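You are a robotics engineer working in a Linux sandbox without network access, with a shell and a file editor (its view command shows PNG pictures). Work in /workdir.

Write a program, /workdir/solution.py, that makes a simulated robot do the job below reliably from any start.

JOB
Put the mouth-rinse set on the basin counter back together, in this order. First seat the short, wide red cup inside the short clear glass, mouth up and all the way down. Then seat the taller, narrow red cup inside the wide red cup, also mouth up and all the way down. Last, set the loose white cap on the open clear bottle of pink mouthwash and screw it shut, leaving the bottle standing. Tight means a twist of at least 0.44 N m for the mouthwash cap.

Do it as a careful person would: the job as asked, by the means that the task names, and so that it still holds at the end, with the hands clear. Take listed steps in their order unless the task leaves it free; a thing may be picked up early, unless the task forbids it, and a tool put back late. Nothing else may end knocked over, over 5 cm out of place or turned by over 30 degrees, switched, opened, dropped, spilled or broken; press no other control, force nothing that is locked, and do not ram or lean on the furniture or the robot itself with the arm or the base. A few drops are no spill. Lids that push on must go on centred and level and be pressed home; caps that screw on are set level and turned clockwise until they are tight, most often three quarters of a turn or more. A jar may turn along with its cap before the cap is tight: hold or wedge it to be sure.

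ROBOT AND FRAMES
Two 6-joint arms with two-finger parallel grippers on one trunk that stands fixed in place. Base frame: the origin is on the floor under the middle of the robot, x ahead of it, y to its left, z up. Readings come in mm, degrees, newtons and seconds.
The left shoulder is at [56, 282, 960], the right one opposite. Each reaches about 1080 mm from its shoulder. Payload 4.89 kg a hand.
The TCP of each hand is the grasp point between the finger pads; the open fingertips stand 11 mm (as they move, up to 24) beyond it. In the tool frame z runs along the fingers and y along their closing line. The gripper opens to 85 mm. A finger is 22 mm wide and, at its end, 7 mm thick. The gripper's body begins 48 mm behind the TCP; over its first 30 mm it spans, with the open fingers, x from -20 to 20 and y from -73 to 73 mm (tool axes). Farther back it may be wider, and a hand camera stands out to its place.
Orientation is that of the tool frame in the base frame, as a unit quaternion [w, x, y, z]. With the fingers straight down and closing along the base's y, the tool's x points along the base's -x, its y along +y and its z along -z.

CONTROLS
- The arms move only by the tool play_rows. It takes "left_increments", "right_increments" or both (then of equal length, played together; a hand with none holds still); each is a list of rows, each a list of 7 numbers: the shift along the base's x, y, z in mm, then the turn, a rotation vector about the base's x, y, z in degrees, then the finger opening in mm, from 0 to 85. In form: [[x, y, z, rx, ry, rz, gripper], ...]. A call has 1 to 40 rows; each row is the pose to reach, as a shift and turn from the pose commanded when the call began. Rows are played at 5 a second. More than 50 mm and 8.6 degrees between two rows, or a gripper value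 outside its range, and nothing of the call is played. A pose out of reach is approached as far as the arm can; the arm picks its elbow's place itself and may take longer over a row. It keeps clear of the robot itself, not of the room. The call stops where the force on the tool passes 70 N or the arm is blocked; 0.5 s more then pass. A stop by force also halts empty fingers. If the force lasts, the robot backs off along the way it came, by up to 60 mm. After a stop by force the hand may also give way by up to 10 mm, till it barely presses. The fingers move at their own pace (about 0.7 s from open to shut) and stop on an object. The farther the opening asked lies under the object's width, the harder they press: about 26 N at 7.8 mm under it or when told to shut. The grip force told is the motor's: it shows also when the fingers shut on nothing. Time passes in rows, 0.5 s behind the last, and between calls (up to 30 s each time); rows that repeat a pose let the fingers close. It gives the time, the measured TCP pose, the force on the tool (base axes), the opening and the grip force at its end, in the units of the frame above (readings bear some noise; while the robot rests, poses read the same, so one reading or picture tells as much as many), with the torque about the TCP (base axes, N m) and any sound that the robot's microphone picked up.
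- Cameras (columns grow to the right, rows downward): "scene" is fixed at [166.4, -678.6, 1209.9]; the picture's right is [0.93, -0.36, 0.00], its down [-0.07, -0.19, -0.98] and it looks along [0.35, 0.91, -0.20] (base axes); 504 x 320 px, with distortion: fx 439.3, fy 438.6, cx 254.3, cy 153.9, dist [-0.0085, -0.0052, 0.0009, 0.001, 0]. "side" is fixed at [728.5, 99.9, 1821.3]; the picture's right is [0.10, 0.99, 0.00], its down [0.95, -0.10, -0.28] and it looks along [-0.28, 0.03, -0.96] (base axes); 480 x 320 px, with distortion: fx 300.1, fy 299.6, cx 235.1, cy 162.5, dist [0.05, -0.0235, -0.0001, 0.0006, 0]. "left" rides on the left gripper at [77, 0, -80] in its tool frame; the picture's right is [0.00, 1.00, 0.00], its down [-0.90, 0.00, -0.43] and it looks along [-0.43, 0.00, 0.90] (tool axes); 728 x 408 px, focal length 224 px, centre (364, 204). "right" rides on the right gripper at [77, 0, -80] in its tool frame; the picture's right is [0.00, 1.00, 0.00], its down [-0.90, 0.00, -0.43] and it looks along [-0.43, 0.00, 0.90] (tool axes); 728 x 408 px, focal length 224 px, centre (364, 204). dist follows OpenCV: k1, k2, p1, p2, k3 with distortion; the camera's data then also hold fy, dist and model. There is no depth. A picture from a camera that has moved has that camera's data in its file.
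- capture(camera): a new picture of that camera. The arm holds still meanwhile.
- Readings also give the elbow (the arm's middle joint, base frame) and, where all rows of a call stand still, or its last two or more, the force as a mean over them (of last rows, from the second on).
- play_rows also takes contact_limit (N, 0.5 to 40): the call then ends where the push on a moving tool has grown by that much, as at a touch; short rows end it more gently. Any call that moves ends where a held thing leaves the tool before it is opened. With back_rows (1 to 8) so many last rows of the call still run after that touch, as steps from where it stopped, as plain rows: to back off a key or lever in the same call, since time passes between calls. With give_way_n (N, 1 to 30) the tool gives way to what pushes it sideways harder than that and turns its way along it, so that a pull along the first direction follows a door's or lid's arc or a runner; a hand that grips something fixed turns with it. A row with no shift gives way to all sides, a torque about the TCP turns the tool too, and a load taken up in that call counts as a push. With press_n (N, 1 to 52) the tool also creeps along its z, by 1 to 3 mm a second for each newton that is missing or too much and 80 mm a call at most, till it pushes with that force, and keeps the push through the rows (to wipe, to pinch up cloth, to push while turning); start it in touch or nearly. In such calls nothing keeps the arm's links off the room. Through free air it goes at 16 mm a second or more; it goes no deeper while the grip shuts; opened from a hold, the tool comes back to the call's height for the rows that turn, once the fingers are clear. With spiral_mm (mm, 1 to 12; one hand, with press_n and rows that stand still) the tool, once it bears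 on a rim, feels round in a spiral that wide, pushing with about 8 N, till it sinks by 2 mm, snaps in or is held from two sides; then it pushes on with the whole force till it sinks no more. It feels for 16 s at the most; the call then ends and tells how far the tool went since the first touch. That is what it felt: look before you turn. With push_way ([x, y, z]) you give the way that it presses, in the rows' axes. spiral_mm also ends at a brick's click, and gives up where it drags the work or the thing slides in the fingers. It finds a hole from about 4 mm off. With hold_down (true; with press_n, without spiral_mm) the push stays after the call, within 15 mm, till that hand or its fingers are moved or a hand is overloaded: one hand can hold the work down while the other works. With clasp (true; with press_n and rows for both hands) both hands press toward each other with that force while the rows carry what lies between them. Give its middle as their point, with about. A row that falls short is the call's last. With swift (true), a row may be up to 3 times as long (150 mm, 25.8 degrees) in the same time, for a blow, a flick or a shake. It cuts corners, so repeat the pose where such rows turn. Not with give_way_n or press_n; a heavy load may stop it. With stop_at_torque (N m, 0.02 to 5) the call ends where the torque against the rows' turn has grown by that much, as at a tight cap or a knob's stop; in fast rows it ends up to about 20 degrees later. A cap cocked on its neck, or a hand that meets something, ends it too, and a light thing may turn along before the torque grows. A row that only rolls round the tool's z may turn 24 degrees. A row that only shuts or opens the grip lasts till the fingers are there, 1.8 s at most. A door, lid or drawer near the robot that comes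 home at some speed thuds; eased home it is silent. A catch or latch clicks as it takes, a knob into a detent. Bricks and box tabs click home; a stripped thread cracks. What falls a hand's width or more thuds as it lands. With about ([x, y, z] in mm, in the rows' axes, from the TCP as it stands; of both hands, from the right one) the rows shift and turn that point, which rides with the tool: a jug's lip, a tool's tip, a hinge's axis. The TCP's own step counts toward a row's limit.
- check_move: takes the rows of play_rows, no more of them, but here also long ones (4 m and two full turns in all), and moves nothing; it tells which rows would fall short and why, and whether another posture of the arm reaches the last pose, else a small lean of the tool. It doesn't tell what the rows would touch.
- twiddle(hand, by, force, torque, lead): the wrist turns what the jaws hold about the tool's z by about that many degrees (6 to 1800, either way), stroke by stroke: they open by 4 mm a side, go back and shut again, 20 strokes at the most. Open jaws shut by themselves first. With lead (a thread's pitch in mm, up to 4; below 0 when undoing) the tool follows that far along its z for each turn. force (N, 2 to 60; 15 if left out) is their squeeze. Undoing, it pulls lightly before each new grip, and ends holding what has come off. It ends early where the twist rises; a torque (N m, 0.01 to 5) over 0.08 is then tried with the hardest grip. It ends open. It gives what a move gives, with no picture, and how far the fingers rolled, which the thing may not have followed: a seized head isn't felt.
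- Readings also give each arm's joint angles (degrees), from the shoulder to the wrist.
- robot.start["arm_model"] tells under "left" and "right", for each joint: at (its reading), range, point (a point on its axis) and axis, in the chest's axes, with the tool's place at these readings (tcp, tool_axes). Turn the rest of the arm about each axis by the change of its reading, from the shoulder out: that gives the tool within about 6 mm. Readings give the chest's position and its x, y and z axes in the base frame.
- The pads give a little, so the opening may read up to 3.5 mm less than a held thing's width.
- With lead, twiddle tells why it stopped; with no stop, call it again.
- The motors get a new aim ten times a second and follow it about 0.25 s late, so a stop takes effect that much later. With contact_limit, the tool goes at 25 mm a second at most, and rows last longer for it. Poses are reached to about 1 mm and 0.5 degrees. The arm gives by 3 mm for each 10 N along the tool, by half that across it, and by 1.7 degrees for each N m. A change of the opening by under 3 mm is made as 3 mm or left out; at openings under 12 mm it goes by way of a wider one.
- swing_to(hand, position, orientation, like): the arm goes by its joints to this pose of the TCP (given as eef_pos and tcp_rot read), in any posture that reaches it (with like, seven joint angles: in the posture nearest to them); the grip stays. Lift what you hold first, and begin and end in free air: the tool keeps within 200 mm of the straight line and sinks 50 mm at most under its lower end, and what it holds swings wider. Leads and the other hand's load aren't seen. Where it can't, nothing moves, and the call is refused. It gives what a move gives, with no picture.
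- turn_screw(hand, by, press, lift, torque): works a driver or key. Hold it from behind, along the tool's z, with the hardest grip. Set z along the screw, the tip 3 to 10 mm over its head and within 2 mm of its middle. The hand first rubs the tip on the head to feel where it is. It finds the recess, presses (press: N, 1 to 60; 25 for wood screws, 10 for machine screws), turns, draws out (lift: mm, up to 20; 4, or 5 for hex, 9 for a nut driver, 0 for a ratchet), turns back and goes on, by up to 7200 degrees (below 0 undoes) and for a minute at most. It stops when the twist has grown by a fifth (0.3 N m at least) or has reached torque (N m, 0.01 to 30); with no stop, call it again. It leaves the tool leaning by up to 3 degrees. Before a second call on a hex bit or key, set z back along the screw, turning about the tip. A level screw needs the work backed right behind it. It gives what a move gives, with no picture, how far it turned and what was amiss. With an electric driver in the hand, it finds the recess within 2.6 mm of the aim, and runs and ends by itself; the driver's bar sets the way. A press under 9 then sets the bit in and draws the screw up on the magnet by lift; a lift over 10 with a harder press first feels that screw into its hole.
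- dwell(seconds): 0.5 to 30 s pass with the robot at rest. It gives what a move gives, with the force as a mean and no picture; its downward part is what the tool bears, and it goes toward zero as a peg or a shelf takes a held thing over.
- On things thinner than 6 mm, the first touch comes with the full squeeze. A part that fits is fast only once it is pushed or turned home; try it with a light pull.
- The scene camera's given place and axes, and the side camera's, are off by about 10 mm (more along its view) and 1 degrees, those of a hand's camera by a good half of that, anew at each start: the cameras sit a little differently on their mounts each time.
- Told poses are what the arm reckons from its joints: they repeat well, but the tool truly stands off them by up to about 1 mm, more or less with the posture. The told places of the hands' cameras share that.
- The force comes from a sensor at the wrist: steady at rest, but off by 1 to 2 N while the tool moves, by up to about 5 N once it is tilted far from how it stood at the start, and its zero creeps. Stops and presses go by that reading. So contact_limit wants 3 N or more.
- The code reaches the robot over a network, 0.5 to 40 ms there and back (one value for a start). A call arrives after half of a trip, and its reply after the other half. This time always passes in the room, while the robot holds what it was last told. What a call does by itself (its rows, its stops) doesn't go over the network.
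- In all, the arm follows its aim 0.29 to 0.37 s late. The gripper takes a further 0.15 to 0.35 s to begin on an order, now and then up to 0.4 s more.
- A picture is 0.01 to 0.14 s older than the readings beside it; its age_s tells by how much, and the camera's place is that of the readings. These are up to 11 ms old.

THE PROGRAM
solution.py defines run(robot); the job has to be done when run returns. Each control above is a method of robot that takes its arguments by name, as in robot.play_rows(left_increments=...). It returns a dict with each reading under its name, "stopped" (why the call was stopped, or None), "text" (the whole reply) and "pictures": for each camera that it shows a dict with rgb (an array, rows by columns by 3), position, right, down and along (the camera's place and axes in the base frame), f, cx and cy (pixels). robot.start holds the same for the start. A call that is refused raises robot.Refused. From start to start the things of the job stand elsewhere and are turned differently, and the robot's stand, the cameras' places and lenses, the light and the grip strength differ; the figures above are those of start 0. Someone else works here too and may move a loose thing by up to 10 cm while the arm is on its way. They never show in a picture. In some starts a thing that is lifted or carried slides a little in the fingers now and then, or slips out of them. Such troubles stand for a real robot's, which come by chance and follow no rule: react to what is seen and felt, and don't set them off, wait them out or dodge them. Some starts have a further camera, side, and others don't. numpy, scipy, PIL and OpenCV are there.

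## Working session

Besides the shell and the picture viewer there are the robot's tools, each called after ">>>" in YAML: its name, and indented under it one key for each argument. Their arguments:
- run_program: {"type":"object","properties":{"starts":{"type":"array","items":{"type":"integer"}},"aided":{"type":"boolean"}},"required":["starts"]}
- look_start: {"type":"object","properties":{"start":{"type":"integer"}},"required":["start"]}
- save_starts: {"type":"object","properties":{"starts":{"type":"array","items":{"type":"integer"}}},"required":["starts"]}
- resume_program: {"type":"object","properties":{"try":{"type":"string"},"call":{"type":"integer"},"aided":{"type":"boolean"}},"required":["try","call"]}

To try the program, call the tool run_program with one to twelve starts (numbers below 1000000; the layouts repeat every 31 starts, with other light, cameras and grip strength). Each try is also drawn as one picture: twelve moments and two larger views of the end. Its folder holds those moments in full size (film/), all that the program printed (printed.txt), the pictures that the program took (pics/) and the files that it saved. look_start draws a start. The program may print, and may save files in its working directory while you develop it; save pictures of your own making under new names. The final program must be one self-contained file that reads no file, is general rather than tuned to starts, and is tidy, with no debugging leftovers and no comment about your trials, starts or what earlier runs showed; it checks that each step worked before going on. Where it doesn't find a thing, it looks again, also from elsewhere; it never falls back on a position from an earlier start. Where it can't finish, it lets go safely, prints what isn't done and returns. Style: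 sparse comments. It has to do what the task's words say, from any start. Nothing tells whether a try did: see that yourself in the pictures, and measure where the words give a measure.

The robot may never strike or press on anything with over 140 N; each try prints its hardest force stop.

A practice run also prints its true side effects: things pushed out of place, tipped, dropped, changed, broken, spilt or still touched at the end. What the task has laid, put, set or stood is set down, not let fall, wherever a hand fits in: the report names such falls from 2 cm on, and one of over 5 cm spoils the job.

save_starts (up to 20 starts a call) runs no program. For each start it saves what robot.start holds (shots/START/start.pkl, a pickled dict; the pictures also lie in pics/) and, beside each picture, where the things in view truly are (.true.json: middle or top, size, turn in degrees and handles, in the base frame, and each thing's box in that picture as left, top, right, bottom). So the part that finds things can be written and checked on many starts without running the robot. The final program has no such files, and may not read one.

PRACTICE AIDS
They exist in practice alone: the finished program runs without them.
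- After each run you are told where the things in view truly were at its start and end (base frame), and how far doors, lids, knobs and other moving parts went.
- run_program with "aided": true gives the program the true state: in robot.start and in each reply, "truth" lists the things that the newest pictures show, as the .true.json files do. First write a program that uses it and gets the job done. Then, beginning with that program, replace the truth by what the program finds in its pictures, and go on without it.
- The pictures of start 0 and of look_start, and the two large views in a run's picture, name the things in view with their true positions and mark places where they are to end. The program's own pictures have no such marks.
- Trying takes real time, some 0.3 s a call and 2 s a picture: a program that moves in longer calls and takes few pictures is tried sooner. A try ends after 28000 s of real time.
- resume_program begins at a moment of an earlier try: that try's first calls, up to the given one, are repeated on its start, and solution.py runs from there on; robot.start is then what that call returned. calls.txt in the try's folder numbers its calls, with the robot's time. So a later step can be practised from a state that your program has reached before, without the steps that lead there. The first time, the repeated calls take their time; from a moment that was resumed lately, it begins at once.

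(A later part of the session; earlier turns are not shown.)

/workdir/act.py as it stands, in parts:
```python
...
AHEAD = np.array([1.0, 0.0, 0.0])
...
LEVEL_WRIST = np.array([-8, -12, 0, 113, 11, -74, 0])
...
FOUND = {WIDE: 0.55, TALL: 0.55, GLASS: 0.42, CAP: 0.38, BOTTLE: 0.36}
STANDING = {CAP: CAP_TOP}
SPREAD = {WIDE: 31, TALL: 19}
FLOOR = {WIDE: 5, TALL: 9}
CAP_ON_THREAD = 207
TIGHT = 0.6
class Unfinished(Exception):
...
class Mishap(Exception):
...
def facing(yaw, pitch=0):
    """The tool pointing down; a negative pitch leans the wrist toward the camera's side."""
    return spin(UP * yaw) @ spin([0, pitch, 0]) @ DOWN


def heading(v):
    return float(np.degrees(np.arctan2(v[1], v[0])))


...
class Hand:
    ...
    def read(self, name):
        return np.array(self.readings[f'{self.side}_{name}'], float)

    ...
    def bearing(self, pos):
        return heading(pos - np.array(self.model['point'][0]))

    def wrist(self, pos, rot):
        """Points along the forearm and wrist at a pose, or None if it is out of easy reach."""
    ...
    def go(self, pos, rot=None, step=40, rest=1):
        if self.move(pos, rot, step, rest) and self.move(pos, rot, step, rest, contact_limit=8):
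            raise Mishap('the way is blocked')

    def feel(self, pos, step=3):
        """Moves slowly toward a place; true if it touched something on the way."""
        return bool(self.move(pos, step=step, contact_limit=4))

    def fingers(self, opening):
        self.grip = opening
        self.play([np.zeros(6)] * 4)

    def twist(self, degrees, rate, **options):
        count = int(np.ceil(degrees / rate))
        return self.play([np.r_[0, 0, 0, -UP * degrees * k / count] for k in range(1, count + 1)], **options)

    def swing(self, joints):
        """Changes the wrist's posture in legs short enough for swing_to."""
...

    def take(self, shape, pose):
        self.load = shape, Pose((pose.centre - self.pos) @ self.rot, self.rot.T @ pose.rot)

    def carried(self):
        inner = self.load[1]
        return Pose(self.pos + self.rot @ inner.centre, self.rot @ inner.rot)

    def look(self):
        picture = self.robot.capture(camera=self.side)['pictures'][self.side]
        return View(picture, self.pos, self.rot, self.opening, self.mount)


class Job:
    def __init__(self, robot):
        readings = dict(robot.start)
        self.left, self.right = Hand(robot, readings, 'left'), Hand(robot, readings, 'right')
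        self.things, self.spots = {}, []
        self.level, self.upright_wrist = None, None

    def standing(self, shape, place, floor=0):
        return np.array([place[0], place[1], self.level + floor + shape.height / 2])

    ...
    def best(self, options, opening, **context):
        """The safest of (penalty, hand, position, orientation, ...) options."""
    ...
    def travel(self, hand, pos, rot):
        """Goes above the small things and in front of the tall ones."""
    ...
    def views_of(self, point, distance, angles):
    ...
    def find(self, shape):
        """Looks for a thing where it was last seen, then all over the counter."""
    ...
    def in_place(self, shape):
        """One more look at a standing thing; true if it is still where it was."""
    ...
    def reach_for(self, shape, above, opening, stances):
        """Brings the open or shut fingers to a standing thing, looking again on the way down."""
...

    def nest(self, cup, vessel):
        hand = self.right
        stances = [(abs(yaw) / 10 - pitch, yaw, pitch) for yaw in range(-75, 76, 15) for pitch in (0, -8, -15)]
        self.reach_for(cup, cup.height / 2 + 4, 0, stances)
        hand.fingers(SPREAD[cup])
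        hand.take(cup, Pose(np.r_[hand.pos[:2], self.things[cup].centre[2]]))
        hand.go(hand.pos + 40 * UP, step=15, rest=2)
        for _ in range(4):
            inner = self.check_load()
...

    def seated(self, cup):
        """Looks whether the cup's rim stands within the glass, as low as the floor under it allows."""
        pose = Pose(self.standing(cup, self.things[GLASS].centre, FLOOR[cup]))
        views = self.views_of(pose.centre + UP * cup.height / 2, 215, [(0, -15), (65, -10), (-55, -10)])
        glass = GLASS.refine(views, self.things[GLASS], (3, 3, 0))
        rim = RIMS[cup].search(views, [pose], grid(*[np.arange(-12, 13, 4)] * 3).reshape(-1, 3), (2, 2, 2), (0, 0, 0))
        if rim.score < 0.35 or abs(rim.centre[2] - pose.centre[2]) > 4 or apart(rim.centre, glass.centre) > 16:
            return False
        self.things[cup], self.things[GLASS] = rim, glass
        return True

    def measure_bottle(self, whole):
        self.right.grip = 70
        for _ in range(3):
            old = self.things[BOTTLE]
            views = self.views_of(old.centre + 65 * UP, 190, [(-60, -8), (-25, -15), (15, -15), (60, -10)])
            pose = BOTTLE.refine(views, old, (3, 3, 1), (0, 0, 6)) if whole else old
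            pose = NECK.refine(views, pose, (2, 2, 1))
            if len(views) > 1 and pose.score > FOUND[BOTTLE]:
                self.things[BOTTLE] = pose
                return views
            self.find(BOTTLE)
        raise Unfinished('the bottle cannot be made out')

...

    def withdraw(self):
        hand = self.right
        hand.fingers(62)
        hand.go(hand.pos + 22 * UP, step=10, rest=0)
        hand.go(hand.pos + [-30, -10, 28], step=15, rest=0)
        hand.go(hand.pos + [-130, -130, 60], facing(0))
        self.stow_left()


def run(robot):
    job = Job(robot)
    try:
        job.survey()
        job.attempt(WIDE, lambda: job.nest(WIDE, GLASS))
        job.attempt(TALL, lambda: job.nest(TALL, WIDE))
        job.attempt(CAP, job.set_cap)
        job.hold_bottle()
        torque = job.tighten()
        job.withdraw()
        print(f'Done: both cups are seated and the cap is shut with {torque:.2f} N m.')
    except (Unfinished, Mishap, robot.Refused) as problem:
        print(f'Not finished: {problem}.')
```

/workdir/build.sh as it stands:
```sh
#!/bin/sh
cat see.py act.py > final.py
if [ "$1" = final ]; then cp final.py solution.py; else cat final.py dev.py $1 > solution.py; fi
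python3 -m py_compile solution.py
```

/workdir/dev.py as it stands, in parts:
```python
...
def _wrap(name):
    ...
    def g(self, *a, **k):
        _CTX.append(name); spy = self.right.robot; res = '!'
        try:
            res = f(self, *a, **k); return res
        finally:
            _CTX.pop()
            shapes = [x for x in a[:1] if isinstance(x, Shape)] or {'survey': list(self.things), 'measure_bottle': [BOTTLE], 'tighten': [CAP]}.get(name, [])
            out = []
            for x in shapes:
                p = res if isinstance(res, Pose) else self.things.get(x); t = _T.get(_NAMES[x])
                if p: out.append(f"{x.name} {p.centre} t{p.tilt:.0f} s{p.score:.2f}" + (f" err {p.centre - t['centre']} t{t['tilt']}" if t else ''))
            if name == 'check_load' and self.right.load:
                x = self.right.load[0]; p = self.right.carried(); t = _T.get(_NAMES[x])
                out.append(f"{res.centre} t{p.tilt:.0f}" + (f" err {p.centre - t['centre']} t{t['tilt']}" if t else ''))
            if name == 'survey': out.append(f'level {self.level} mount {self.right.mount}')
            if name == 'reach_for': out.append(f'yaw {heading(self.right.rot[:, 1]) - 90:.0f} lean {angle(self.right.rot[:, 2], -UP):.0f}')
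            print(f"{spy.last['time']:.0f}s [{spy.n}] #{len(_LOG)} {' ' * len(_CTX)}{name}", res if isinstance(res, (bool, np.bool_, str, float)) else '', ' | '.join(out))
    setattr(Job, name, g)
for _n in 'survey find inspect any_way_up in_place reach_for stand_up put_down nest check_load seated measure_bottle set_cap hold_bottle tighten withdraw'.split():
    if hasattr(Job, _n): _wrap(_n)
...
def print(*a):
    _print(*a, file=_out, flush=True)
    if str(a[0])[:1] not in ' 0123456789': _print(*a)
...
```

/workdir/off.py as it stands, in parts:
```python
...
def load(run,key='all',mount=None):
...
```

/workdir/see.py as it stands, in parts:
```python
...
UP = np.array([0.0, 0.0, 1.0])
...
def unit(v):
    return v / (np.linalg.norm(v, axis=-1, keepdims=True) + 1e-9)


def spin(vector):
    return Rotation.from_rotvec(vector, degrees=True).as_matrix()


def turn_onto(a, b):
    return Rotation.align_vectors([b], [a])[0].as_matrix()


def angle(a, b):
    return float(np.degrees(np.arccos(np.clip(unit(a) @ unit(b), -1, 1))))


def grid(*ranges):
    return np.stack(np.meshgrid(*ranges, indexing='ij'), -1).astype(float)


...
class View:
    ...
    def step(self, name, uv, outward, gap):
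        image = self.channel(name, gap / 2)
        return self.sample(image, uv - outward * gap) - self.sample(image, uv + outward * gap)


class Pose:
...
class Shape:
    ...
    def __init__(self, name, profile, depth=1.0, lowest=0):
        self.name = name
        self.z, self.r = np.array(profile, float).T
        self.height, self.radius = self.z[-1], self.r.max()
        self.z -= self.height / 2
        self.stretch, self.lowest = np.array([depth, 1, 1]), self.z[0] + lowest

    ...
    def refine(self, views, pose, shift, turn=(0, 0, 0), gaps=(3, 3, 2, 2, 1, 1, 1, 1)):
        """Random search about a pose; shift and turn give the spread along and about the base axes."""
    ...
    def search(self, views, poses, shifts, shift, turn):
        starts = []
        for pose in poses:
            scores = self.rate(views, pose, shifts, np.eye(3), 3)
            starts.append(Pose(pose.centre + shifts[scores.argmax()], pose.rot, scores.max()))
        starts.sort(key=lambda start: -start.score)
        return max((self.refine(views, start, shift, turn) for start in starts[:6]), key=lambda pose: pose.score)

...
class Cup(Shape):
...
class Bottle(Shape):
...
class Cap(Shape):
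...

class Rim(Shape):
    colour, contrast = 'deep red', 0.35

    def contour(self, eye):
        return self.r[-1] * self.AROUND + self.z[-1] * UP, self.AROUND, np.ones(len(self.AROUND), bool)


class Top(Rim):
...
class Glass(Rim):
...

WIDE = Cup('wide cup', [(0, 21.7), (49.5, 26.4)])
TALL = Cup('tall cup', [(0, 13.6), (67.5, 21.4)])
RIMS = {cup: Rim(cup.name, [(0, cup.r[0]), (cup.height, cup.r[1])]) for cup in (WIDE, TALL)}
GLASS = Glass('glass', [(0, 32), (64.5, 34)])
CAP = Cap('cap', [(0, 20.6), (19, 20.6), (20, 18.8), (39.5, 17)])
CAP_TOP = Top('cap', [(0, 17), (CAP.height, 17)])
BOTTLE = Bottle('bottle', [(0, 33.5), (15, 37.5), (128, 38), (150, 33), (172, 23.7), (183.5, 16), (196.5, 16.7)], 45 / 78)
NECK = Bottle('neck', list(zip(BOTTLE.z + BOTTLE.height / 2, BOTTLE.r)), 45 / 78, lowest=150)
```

View /workdir/v/a.png

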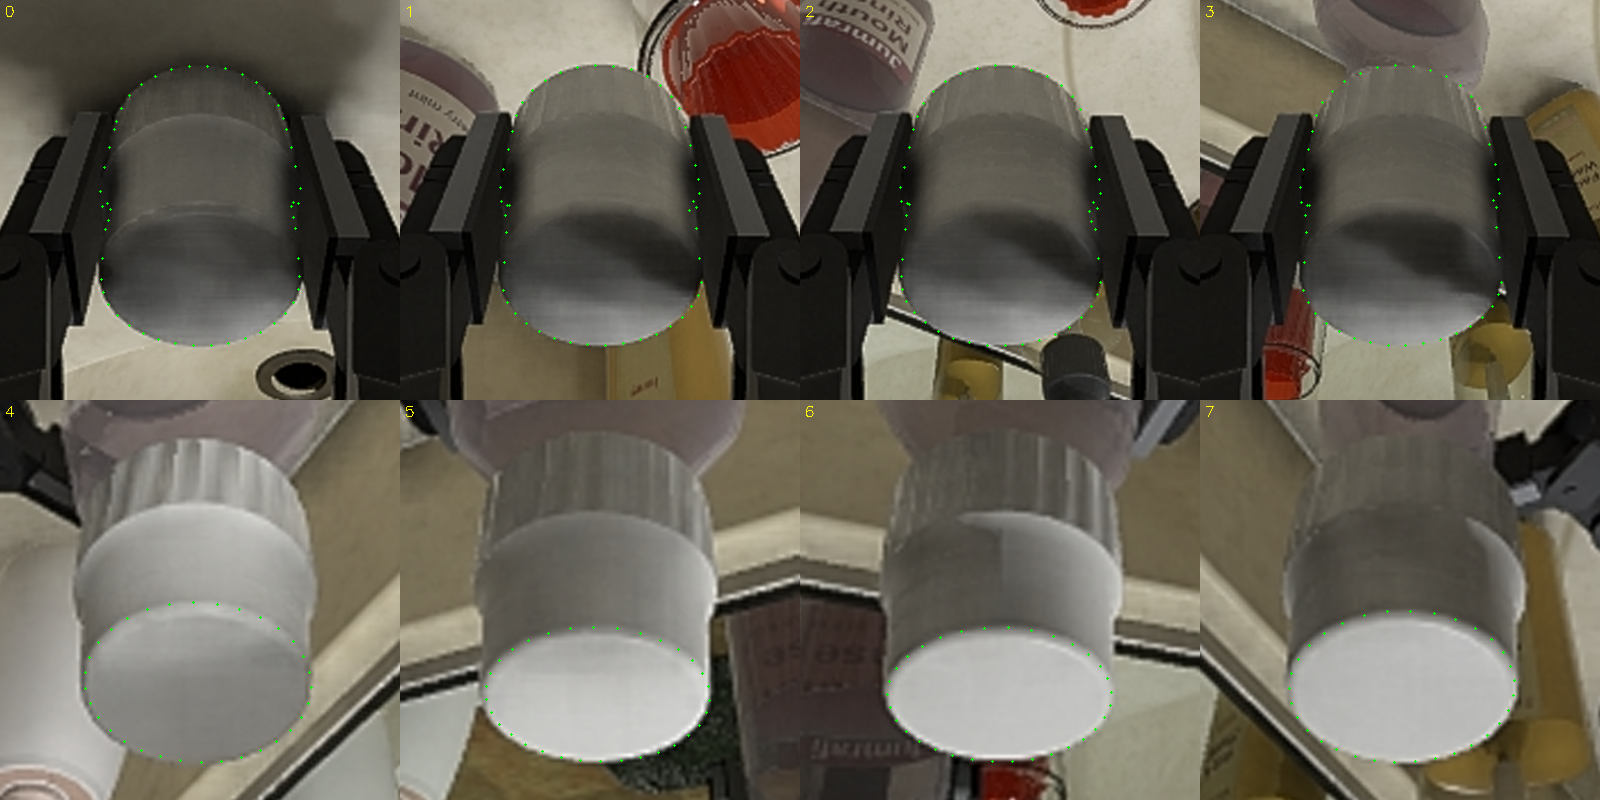

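```bash
cd /workdir && python3 - <<'EOF'
s=open('see.py').read()
s=s.replace("""                     'pink':""","""                     'warm': r - b,
                     'pink':""")
s=s.replace('''class Rim(Shape):''','''class Shaded(Shape):
    def evidence(self, view, uv, outward, outline, gap, scale):
        return np.tanh(np.hypot(view.step('light', uv, outward, gap) / 0.3, view.step('warm', uv, outward, gap) / 0.1))


class Rim(Shape):''')
a=s.index("WIDE = Cup(")
s=s[:a]+'''WIDE = Cup('wide cup', [(0, 21.7), (49.5, 26.4)])
TALL = Cup('tall cup', [(0, 13.6), (67.5, 21.4)])
GLASS = Glass('glass', [(0, 32), (64.5, 34)])
CAP = Cap('cap', [(0, 20.6), (19, 20.6), (20, 18.8), (39.5, 17)])
BOTTLE = Bottle('bottle', [(0, 33.5), (15, 37.5), (128, 38), (150, 33), (172, 23.7), (183.5, 16), (196.5, 16.7)], depth=45 / 78)
NECK = Bottle('neck', BOTTLE.profile, depth=45 / 78, lowest=150)
CAP_TOP, CAP_IN_HAND = Top('cap', CAP.profile), Shaded('cap', CAP.profile)
RIMS = {cup: Rim(cup.name, cup.profile) for cup in (WIDE, TALL)}
'''
s=s.replace("        self.name = name\n","        self.name, self.profile = name, profile\n")
open('see.py','w').write(s)

s=open('act.py').read()
s=s.replace("STANDING = {CAP: CAP_TOP}\n","STANDING, IN_HAND = {CAP: CAP_TOP}, {CAP: CAP_IN_HAND}\n")
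a=s.index("    def nest(self, cup, vessel):"); b=s.index("    def seated(self, cup):")
s=s[:a]+'''    def see_load(self):
        hand = self.right
        shape = hand.load[0]
        pose = IN_HAND.get(shape, shape).search([hand.look()], [hand.carried()], grid(*[np.arange(-6, 7, 3)] * 3).reshape(-1, 3), (2, 2, 2), (4, 4, 0))
        if pose.score < 0.4 or (shape is CAP and hand.opening < 25):
            hand.load = None
            raise Mishap(f'the {shape.name} is not in the hand')
        return hand.relative(pose)

    def pick_up(self, shape, opening):
        hand = self.right
        hand.fingers(opening)
        off = self.things[shape].centre - hand.pos
        hand.take(shape, Pose(hand.pos + (off - off @ hand.rot[:, 1] * hand.rot[:, 1] if shape is CAP else off * UP)))
        self.as_gripped = hand.load[1], self.see_load()
        hand.go(hand.pos + 40 * UP, step=15, rest=2)

    def follow_load(self):
        """Allows for any slide in the fingers since the thing was gripped."""
        (known, first), now = self.as_gripped, self.see_load()
        slid = turn_onto(first.axis, now.axis) if angle(first.axis, now.axis) > 3 else np.eye(3)
        self.right.load = self.right.load[0], Pose(known.centre + now.centre - first.centre, slid @ known.rot)
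        if self.right.carried().tilt > 20:
            raise Mishap(f'the {self.right.load[0].name} has tipped in the fingers')

    def placing(self, seat, rot):
        """The hand's pose near an orientation that brings its load upright onto a seat."""
        inner = self.right.load[1]
        rot = turn_onto(rot @ inner.axis, UP) @ rot
        return seat - rot @ inner.centre, rot

    def nest(self, cup, vessel):
        hand = self.right
        stances = [(abs(yaw) / 10 - pitch, yaw, pitch) for yaw in range(-75, 76, 15) for pitch in (0, -8, -15)]
        self.reach_for(cup, cup.height / 2 + 4, 0, stances)
        self.pick_up(cup, SPREAD[cup])
        clear = GLASS.height + 10 - FLOOR[cup]
        for _ in range(4):
            self.follow_load()
            seat = self.standing(cup, self.things[vessel].centre, FLOOR[cup])
            rots = [spin(UP * (yaw - heading(hand.rot[:, 1]) + 90)) @ hand.rot for yaw in range(-75, 76, 15)]
            _, pos, rot = self.best([(abs(heading(r[:, 1]) - 90) / 10, hand, *self.placing(seat, r)) for r in rots], SPREAD[cup], spare=cup)
            aside = np.sign((hand.pos - pos) @ rot[:, 1]) * rot[:, 1]
            self.travel(hand, pos + (clear + 35) * UP + 75 * aside, rot)
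            if not self.in_place(vessel):
                continue
            self.follow_load()
            pos, rot = self.placing(self.standing(cup, self.things[vessel].centre, FLOOR[cup]), rot)
            hand.go(pos + (clear + 20) * UP, rot, step=25, rest=0)
            hand.go(pos + clear * UP, rot, step=15)
            if hand.feel(pos - 10 * UP, step=2.5) and hand.pos[2] < pos[2] + 9:
                break
            hand.go(pos + (clear + 20) * UP, step=15)
        else:
            raise Mishap(f'the {cup.name} does not go in')
        self.things[cup], hand.load = Pose(self.standing(cup, hand.carried().centre, FLOOR[cup])), None
        hand.fingers(0)
        hand.go(hand.pos - 45 * rot[:, 2], step=10)
        if not self.seated(cup):
            raise Mishap(f'the {cup.name} is not seated')

'''+s[b:]
s=s.replace('''    def take(self, shape, pose):
        self.load = shape, Pose((pose.centre - self.pos) @ self.rot, self.rot.T @ pose.rot)
''','''    def relative(self, pose):
        return Pose((pose.centre - self.pos) @ self.rot, self.rot.T @ pose.rot, pose.score)

    def take(self, shape, pose):
        self.load = shape, self.relative(pose)
''')
a=s.index("    def measure_bottle(self, whole):"); b=s.index("    def withdraw(self):")
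s=s[:a]+'''    def measure_bottle(self):
        self.right.grip = 70
        for _ in range(3):
            old = self.things[BOTTLE]
            views = self.views_of(old.centre + 65 * UP, 190, [(-60, -8), (-25, -15), (15, -15), (60, -10)])
            body = BOTTLE.refine(views, old, (3, 3, 1), (0, 0, 6))
            neck = NECK.refine(views, body, (2, 2, 1))
            if len(views) > 1 and max(body.score, neck.score) > FOUND[BOTTLE]:
                self.things[BOTTLE] = neck
                return
            self.find(BOTTLE)
        raise Unfinished('the bottle cannot be made out')

    def cap_seat(self):
        return np.r_[self.things[BOTTLE].centre[:2], self.level + CAP_ON_THREAD]

    def cap_stance(self):
        """The yaw and the least lean with which the hand reaches the cap on the bottle through a whole stroke."""
        over = self.cap_seat() + 32 * UP
        yaw = self.right.bearing(over) - 10
        for pitch in (0, -5, -10, -15, -20):
            if all(self.right.wrist(over, facing(yaw + turn, pitch)) is not None for turn in (-45, 45)):
                return yaw, pitch
        raise Unfinished('the bottle is out of reach')

    def set_cap(self):
        hand = self.right
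        self.measure_bottle()
        yaw, pitch = self.cap_stance()
        self.reach_for(CAP, 7, 66, [(abs(turn - 15) / 10, turn, pitch) for turn in range(-75, 91, 15)])
        self.pick_up(CAP, 0)
        pos, rot = self.placing(self.cap_seat(), facing(yaw + 20, pitch))
        before = pos + 95 * unit((hand.pos - pos) * [1, 1, 0])
        self.travel(hand, np.r_[before[:2], self.level + 135], rot)
        hand.go(before + 32 * UP, rot, rest=2)
        for shift in [np.zeros(3)] + [spin(UP * way) @ AHEAD * 2.5 for way in (0, 180, 90, 270)]:
            self.follow_load()
            pos, rot = self.placing(self.cap_seat() + shift, rot)
            hand.go(pos + 24 * UP, rot, step=25, rest=0)
            hand.go(pos + 17 * UP, rot, rest=2)
            hand.feel(pos - 8 * UP, step=1.5)
            height = hand.pos[2] - pos[2]
            if abs(height) < 4:
                break
            hand.go(np.r_[hand.pos[:2], pos[2] + 24], step=5, rest=2)
            if height < 0:
                raise Mishap('the cap slid past the thread')
        else:
            raise Mishap('the cap does not go onto the neck')
        self.things[CAP], hand.load = hand.carried(), None
        hand.fingers(62)
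        hand.go(hand.pos + 50 * UP - 25 * spin(UP * yaw) @ AHEAD, facing(yaw, -12), step=15)

    def capped(self):
        """Looks whether the cap sits level on the neck."""
        guess = Pose(self.cap_seat())
        self.right.grip = 70
        views = self.views_of(guess.centre, 150, [(-45, -10), (0, -15), (55, -10)])
        top = CAP_TOP.search(views, [guess], grid(*[np.arange(-12, 13, 4)] * 3).reshape(-1, 3), (2, 2, 2), (0, 0, 0))
        cap = CAP.refine(views, top, (1, 1, 1), (3, 3, 0))
        if top.score < FOUND[CAP] or not -9 < cap.centre[2] - guess.centre[2] < 5 or cap.tilt > 7:
            return False
        self.things[CAP] = cap
        self.things[BOTTLE].centre[:2] = cap.centre[:2]
        return True

    def hold_bottle(self):
        hand, bottle = self.left, self.things[BOTTLE]
        self.upright_wrist = hand.read('joint angles')
        hand.swing(LEVEL_WRIST)
        rot = spin(UP * (heading(bottle.rot[:, 0]) - 5)) @ np.array([[0, 0, 1], [0, -1, 0], [1, 0, 0]])
        pos = np.r_[bottle.centre[:2], self.level + 126] + 7 * rot[:, 2]
        hand.grip = 85
        hand.go(pos - 130 * rot[:, 2] + 110 * UP, rot)
        hand.go(pos - 70 * rot[:, 2], rot, step=25, rest=2)
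        if hand.feel(pos, step=5) and np.linalg.norm(hand.pos - pos) > 6:
            raise Unfinished('the fingers do not pass round the bottle')
        hand.fingers(0)
        if hand.opening < 65:
            raise Unfinished('the bottle is not held')

    def tighten(self):
        hand = self.right
        if not self.capped():
            raise Unfinished('the cap is not on the neck')
        yaw, pitch = self.cap_stance()
        pos = self.cap_seat() + 7 * UP
        hand.grip = 60
        hand.go(pos + 45 * UP - 12 * spin(UP * yaw) @ AHEAD, facing(yaw + 45, pitch - 5))
        hand.go(pos + 28 * UP, facing(yaw + 45, pitch), step=10)
        hand.feel(pos, step=5)
        for _ in range(9):
            hand.fingers(0)
            zero = hand.read('torque')[2]
            if hand.twist(90, 4, press_n=5, push_way=[0, 0, -1], stop_at_torque=0.25):
                for _ in range(12):
                    if hand.read('torque')[2] - zero > TIGHT:
                        return hand.read('torque')[2] - zero
                    hand.twist(3, 1.5)
            pos[2] = hand.pos[2]
            hand.fingers(56)
            hand.go(pos + 0.5 * UP, facing(yaw + 45, pitch), rest=2)
        raise Unfinished('the cap does not get tight')

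'''+s[b:]
s=s.replace("        job.withdraw()\n","        job.withdraw()\n        print(job.capped(), job.seated(TALL))\n")
s=s.replace("self.level, self.upright_wrist = None, None","self.level, self.upright_wrist, self.as_gripped = None, None, None")
open('act.py','w').write(s)
s=open('dev.py').read()
s=s.replace("name == 'check_load'","name == 'follow_load'").replace("{res.centre} t{p.tilt:.0f}","{self.right.load[1].centre} t{p.tilt:.0f}").replace("check_load seated","follow_load capped seated").replace("'tighten': [CAP]}","'tighten': [CAP], 'capped': [CAP]}")
open('dev.py','w').write(s)
EOF
./build.sh
```

```text
(no output)
```

>>> run_program:
  starts: [1]
  aided: true

```text
start 1: the program ran to its end; ended at 294 s after 181 calls; force stops 0; side effects: none; picture: runs/017_start1/film.png
truly, at the start (base frame, mm): wide rinse cup middle [389.0, -46.0, 849.0], turned 127.0 degrees; cup glass top [676.0, -64.0, 829.0], turned 37.0 degrees; tall rinse cup middle [516.0, -37.0, 858.0], turned 118.0 degrees; rinse cup top [389.0, -46.0, 828.0], turned 127.0 degrees; mouthwash bottle middle [780.0, -153.0, 922.0], turned -90.0 degrees; foam soap pump middle [823.0, -339.0, 980.0], slid to -0.0 (shut 0.0, open 7.0); mouthwash cap middle [400.0, 50.0, 844.0], turned -90.0 degrees; foam soap pump collar middle [826.0, -336.0, 949.0], turned -90.0 degrees; short glass middle [676.0, -64.0, 857.0], turned 37.0 degrees
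truly, at the end (base frame, mm): wide rinse cup middle [674.0, -64.0, 854.0], turned 122.0 degrees; cup glass top [676.0, -64.0, 829.0], turned 37.0 degrees; tall rinse cup middle [674.0, -64.0, 867.0], turned 118.0 degrees; rinse cup top [674.0, -64.0, 833.0], turned 122.0 degrees; mouthwash bottle middle [781.0, -154.0, 922.0], turned -91.0 degrees; short glass middle [676.0, -64.0, 857.0], turned 37.0 degrees; mouthwash cap middle [781.0, -154.0, 1028.0], turned 26.0 degrees; face wash pump middle [833.0, 19.0, 1021.0], slid to -0.0 (shut 0.0, open 8.0); face wash pump collar middle [837.0, 19.0, 989.0], turned -18.0 degrees; face wash bottle middle [837.0, 19.0, 905.0], turned -18.0 degrees; hand soap pump middle [706.0, 516.0, 1024.0], slid to -0.0 (shut 0.0, open 14.0); faucet lever middle [790.0, 225.0, 928.0], turned to -0.0 degrees (shut 0.0, open 28.0); lotion pump middle [816.0, 452.0, 1014.0], slid to -0.0 (shut 0.0, open 8.0); faucet temperature swivel middle [807.0, 225.0, 899.0], turned to -0.0 degrees (shut -45.0, open 45.0); hand soap pump collar middle [712.0, 522.0, 984.0], turned -30.0 degrees; lotion pump collar middle [817.0, 457.0, 983.0], turned -38.0 degrees
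truly, parts that move: foam soap pump slides from 0 (shut) to 7 (open) mm: -0 at the start, -0 to -0 on the way, -0 at the end; bathroom cleaner trigger turns from 0 (shut) to 20 (open) degrees: -0 at the start, -0 to -0 on the way, -0 at the end; red reset button slides from 0 (shut) to 3 (open) mm: -0 at the start, -0 to -0 on the way, -0 at the end; black test button slides from 0 (shut) to 3 (open) mm: -0 at the start, -0 to -0 on the way, -0 at the end; hand soap pump slides from 0 (shut) to 14 (open) mm: -0 at the start, -0 to -0 on the way, -0 at the end; face wash pump slides from 0 (shut) to 8 (open) mm: -0 at the start, -0 to -0 on the way, -0 at the end; faucet lever turns from 0 (shut) to 28 (open) degrees: -0 at the start, -0 to -0 on the way, -0 at the end; faucet temperature swivel turns from -45 (shut) to 45 (open) degrees: -0 at the start, -0 to -0 on the way, -0 at the end
the wide cup is not where it was; trying again
True True
Done: both cups are seated and the cap is shut with 0.61 N m.
```

```bash
cd /workdir; cat runs/017_start1/dev.txt | grep -v in_place | cut -c1-200 | head -80
```

```text
23s [17] #8 survey  wide cup [388.3 -46.4 848.6] t0 s0.85 err [-0.7 -0.4 -0.4] t0 | tall cup [515.4 -37.8 857.6] t0 s0.90 err [-0.6 -0.8 -0.4] t0 | cap [399.7  49.6 843.6] t0 s0.77 err [-0.3 -0.4 -0.4
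34s [21] #10  reach_for ! wide cup [388.4 -46.6 848.6] t0 s0.89 err [-46.6 -44.6  -0.4] t0 | yaw 0 lean 0
34s [21] #10 nest ! wide cup [388.4 -46.6 848.6] t0 s0.89 err [-46.6 -44.6  -0.4] t0
the wide cup is not where it was; trying again
46s [30] #14  any_way_up  wide cup [434.3  -3.  848.4] t0 s0.78 err [-0.7 -1.  -0.6] t0
60s [38] #18   any_way_up  wide cup [434.1  -3.1 848.3] t0 s0.82 err [-0.9 -1.1 -0.7] t0
60s [38] #18  inspect True wide cup [434.1  -3.1 848.3] t0 s0.82 err [-0.9 -1.1 -0.7] t0
60s [38] #18 find  wide cup [434.1  -3.1 848.3] t0 s0.82 err [-0.9 -1.1 -0.7] t0
   [44] r [434.1, -2.4, 877.1] F [0.0, 0.0, 0.7] Tz 0.02 op 0.0 85.2 
70s [44] #20  reach_for  wide cup [434.1  -3.1 848.3] t0 s0.80 err [-0.9 -1.1 -0.7] t0 | yaw 0 lean 0
74s [48] #22  follow_load  [-0.1 -0.3 29.2] t0 err [-0.2 -0.  -1.6] t0
78s [53] #24  follow_load  [-1.  -0.2 28.9] t0 err [ 0.4 -0.1 -1.7] t1
   [56] r [674.2, -63.4, 882.3] F [-0.3, -0.1, 1.2] Tz 0.02 op 31.6 85.2 row 30 (right hand): the force on the tool changed by as much as
104s [68] #27  seated True wide cup [674.1 -64.  853.1] t0 s0.70 err [ 0.1 -0.  -0.9] t0
104s [68] #27 nest  wide cup [674.1 -64.  853.1] t0 s0.70 err [ 0.1 -0.  -0.9] t0
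   [74] r [515.0, -38.0, 895.5] F [-0.1, -0.1, 0.9] Tz 0.03 op 0.0 85.2 
113s [74] #29  reach_for  tall cup [515.  -37.8 857.6] t0 s0.81 err [-1.  -0.8 -0.4] t0 | yaw 0 lean 0
117s [78] #31  follow_load  [-0.2  0.6 39. ] t0 err [-0.  -0.1 -1.2] t1
121s [83] #33  follow_load  [-0.2  0.  39. ] t0 err [ 0.2 -0.5 -0.5] t1
   [86] r [674.5, -64.5, 905.5] F [-0.2, -0.1, 1.8] Tz 0.03 op 19.2 85.2 row 29 (right hand): the force on the tool changed by as much as
148s [97] #36  seated True tall cup [673.8 -64.  865.3] t0 s0.84 err [-0.2 -0.  -1.7] t0
148s [97] #36 nest  tall cup [673.8 -64.  865.3] t0 s0.84 err [-0.2 -0.  -1.7] t0
158s [106] #40  measure_bottle  bottle [ 779.9 -153.5  921.6] t0 s0.56 err [-0.1 -0.5 -0.4] t0
   [114] r [399.6, 49.9, 850.4] F [-0.3, -0.4, 0.6] Tz 0.05 op 66.0 85.2 
170s [114] #42  reach_for  cap [399.4  49.3 843.6] t0 s0.85 err [-0.6 -0.7 -0.4] t0 | yaw 15 lean 0
180s [122] #44  follow_load  [ 1.3 -0.2  6. ] t0 err [-1.8 -1.1  0. ] t0
   [125] r [780.9, -152.2, 1037.1] F [-0.4, -0.2, 1.3] Tz 0.01 op 41.2 85.2 row 15 (right hand): the force on the tool changed by as much as [781.0, -152.0, 1031.0] 0 -74.0 [781.0, -152.0, 923.0] 0 -9
190s [127] #44 set_cap  
   [134] l [786.7, -154.8, 949.8] F [-4.6, -1.0, -5.0] Tz 0.28 op 62.0 85.2  [781.0, -152.0, 1031.0] 0 -74.0 [781.0, -152.0, 922.0] 0 -90.0
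208s [135] #44 hold_bottle  
215s [141] #47  capped True cap [ 781.6 -154.1 1029.3] t1 s0.50 err [ 0.6 -0.1 -1.7] t0
   [142] r [769.1, -156.6, 1082.9] F [0.3, -0.1, 0.4] Tz -0.01 op 60.1 76.9  [781.0, -154.0, 1031.0] 0 -75.0 [781.0, -154.0, 923.0] 0 -91.0
   [143] r [781.5, -154.4, 1065.5] F [-0.6, -0.2, 0.4] Tz 0.03 op 60.1 76.9  [781.0, -154.0, 1031.0] 0 -75.0 [781.0, -154.0, 923.0] 0 -91.0
   [144] r [782.1, -153.9, 1038.1] F [-0.1, 0.0, 0.7] Tz 0.03 op 60.1 76.9  [781.0, -154.0, 1031.0] 0 -75.0 [781.0, -154.0, 923.0] 0 -91.0
   [145] r [781.9, -153.8, 1038.4] F [-0.6, 0.1, 0.9] Tz 0.02 op 41.2 76.9  [782.0, -154.0, 1031.0] 0 -75.0 [782.0, -154.0, 923.0] 0 -91.0
   [146] r [781.9, -154.0, 1037.4] F [-0.3, -0.2, 4.3] Tz 0.05 op 41.2 76.9  [781.0, -154.0, 1030.0] 0 -165.0 [782.0, -154.0, 922.0] 0 -91.0
   [147] r [781.9, -154.1, 1037.4] F [-0.3, -0.3, 0.6] Tz 0.01 op 56.1 76.9  [781.0, -154.0, 1030.0] 0 -165.0 [781.0, -154.0, 923.0] 0 -91.0
   [148] r [782.5, -153.3, 1035.4] F [-0.2, -0.3, 0.0] Tz 0.01 op 56.1 76.9  [781.0, -154.0, 1030.0] 0 -165.0 [781.0, -154.0, 923.0] 0 -91.0
   [149] r [781.9, -153.3, 1035.5] F [0.4, 0.3, 0.1] Tz 0.02 op 41.9 76.9  [781.0, -154.0, 1030.0] 0 -165.0 [781.0, -154.0, 923.0] 0 -91.0
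   [150] r [782.0, -154.3, 1034.6] F [0.2, -1.7, 5.2] Tz 0.03 op 41.9 76.9  [781.0, -154.0, 1029.0] 0 105.0 [781.0, -154.0, 923.0] 0 -91.0
   [151] r [782.2, -154.5, 1034.5] F [-0.2, -0.2, 0.0] Tz -0.01 op 55.5 76.9  [781.0, -154.0, 1029.0] 0 105.0 [781.0, -154.0, 923.0] 0 -91.0
   [152] r [781.4, -153.1, 1032.1] F [-0.3, -0.1, 0.2] Tz 0.01 op 55.5 76.9  [781.0, -154.0, 1029.0] 0 105.0 [781.0, -154.0, 923.0] 0 -91.0
   [153] r [781.5, -153.4, 1032.3] F [0.8, -0.6, 0.3] Tz 0.0 op 41.2 76.9  [781.0, -154.0, 1029.0] 0 105.0 [781.0, -154.0, 923.0] 0 -91.0
   [154] r [781.8, -154.2, 1031.3] F [-0.5, 0.4, 0.5] Tz -0.35 op 41.2 76.9 row 20 (right hand): the torque grew by the amount asked; the co [781.0, -154.0, 1028.0] 0 35.0 [781.0, -154.0, 923.0] 0 -90
   [155] r [781.8, -154.4, 1031.3] F [-0.4, -0.3, 0.3] Tz 0.33 op 41.2 76.9  [781.0, -154.0, 1028.0] 0 33.0 [781.0, -154.0, 923.0] 0 -92.0
   [156] r [781.8, -154.4, 1031.3] F [-0.2, -0.2, 0.2] Tz 0.46 op 41.2 76.9  [781.0, -154.0, 1028.0] 0 30.0 [781.0, -154.0, 923.0] 0 -92.0
   [157] r [781.8, -154.5, 1031.2] F [-0.1, -0.3, 0.2] Tz 0.56 op 41.2 76.9  [781.0, -154.0, 1028.0] 0 27.0 [781.0, -154.0, 923.0] 0 -92.0
   [158] r [781.8, -154.5, 1031.2] F [-0.2, -0.5, 0.0] Tz 0.61 op 41.2 76.9  [781.0, -154.0, 1028.0] 0 25.0 [781.0, -154.0, 923.0] 0 -92.0
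258s [158] #47 tighten 0.61 cap [ 781.6 -154.1 1029.3] t1 s0.50 err [ 0.6 -0.1  1.3] t0
274s [166] #47 withdraw  
281s [172] #50 capped True cap [ 781.2 -154.1 1026.6] t1 s0.53 err [ 0.2 -0.1 -1.4] t0
294s [181] #53 seated True tall cup [673.9 -64.1 865. ] t0 s0.84 err [-0.1 -0.1 -2. ] t0
True True
Done: both cups are seated and the cap is shut with 0.61 N m.
```

```bash
cd /workdir && python3 - <<'EOF'
s=open('act.py').read()
s=s.replace("            pos[2] = hand.pos[2]\n","")
s=s.replace("            hand.go(pos + 0.5 * UP, facing(yaw + 45, pitch), rest=2)\n","            hand.go(pos, facing(yaw + 45, pitch), rest=2)\n")
s=s.replace("        print(job.capped(), job.seated(TALL))\n","        print(' ', job.capped(), job.seated(TALL))\n")
open('act.py','w').write(s)
EOF
./build.sh
cat > rep.sh <<'EOF'
#!/bin/sh
# compact report of a dev run: rep.sh NNN
for d in runs/$1_*; do echo "== $d"; grep -v -e 'in_place True' -e '^   \[' -e ' nest ' -e 'survey' $d/dev.txt | cut -c1-130; grep -e heard -e blocked -e 'left the tool' $d/dev.txt | cut -c1-200; grep '^   \[' $d/dev.txt | tail -${2:-3} | cut -c1-190; done
EOF
chmod +x rep.sh
```

```text
(no output)
```

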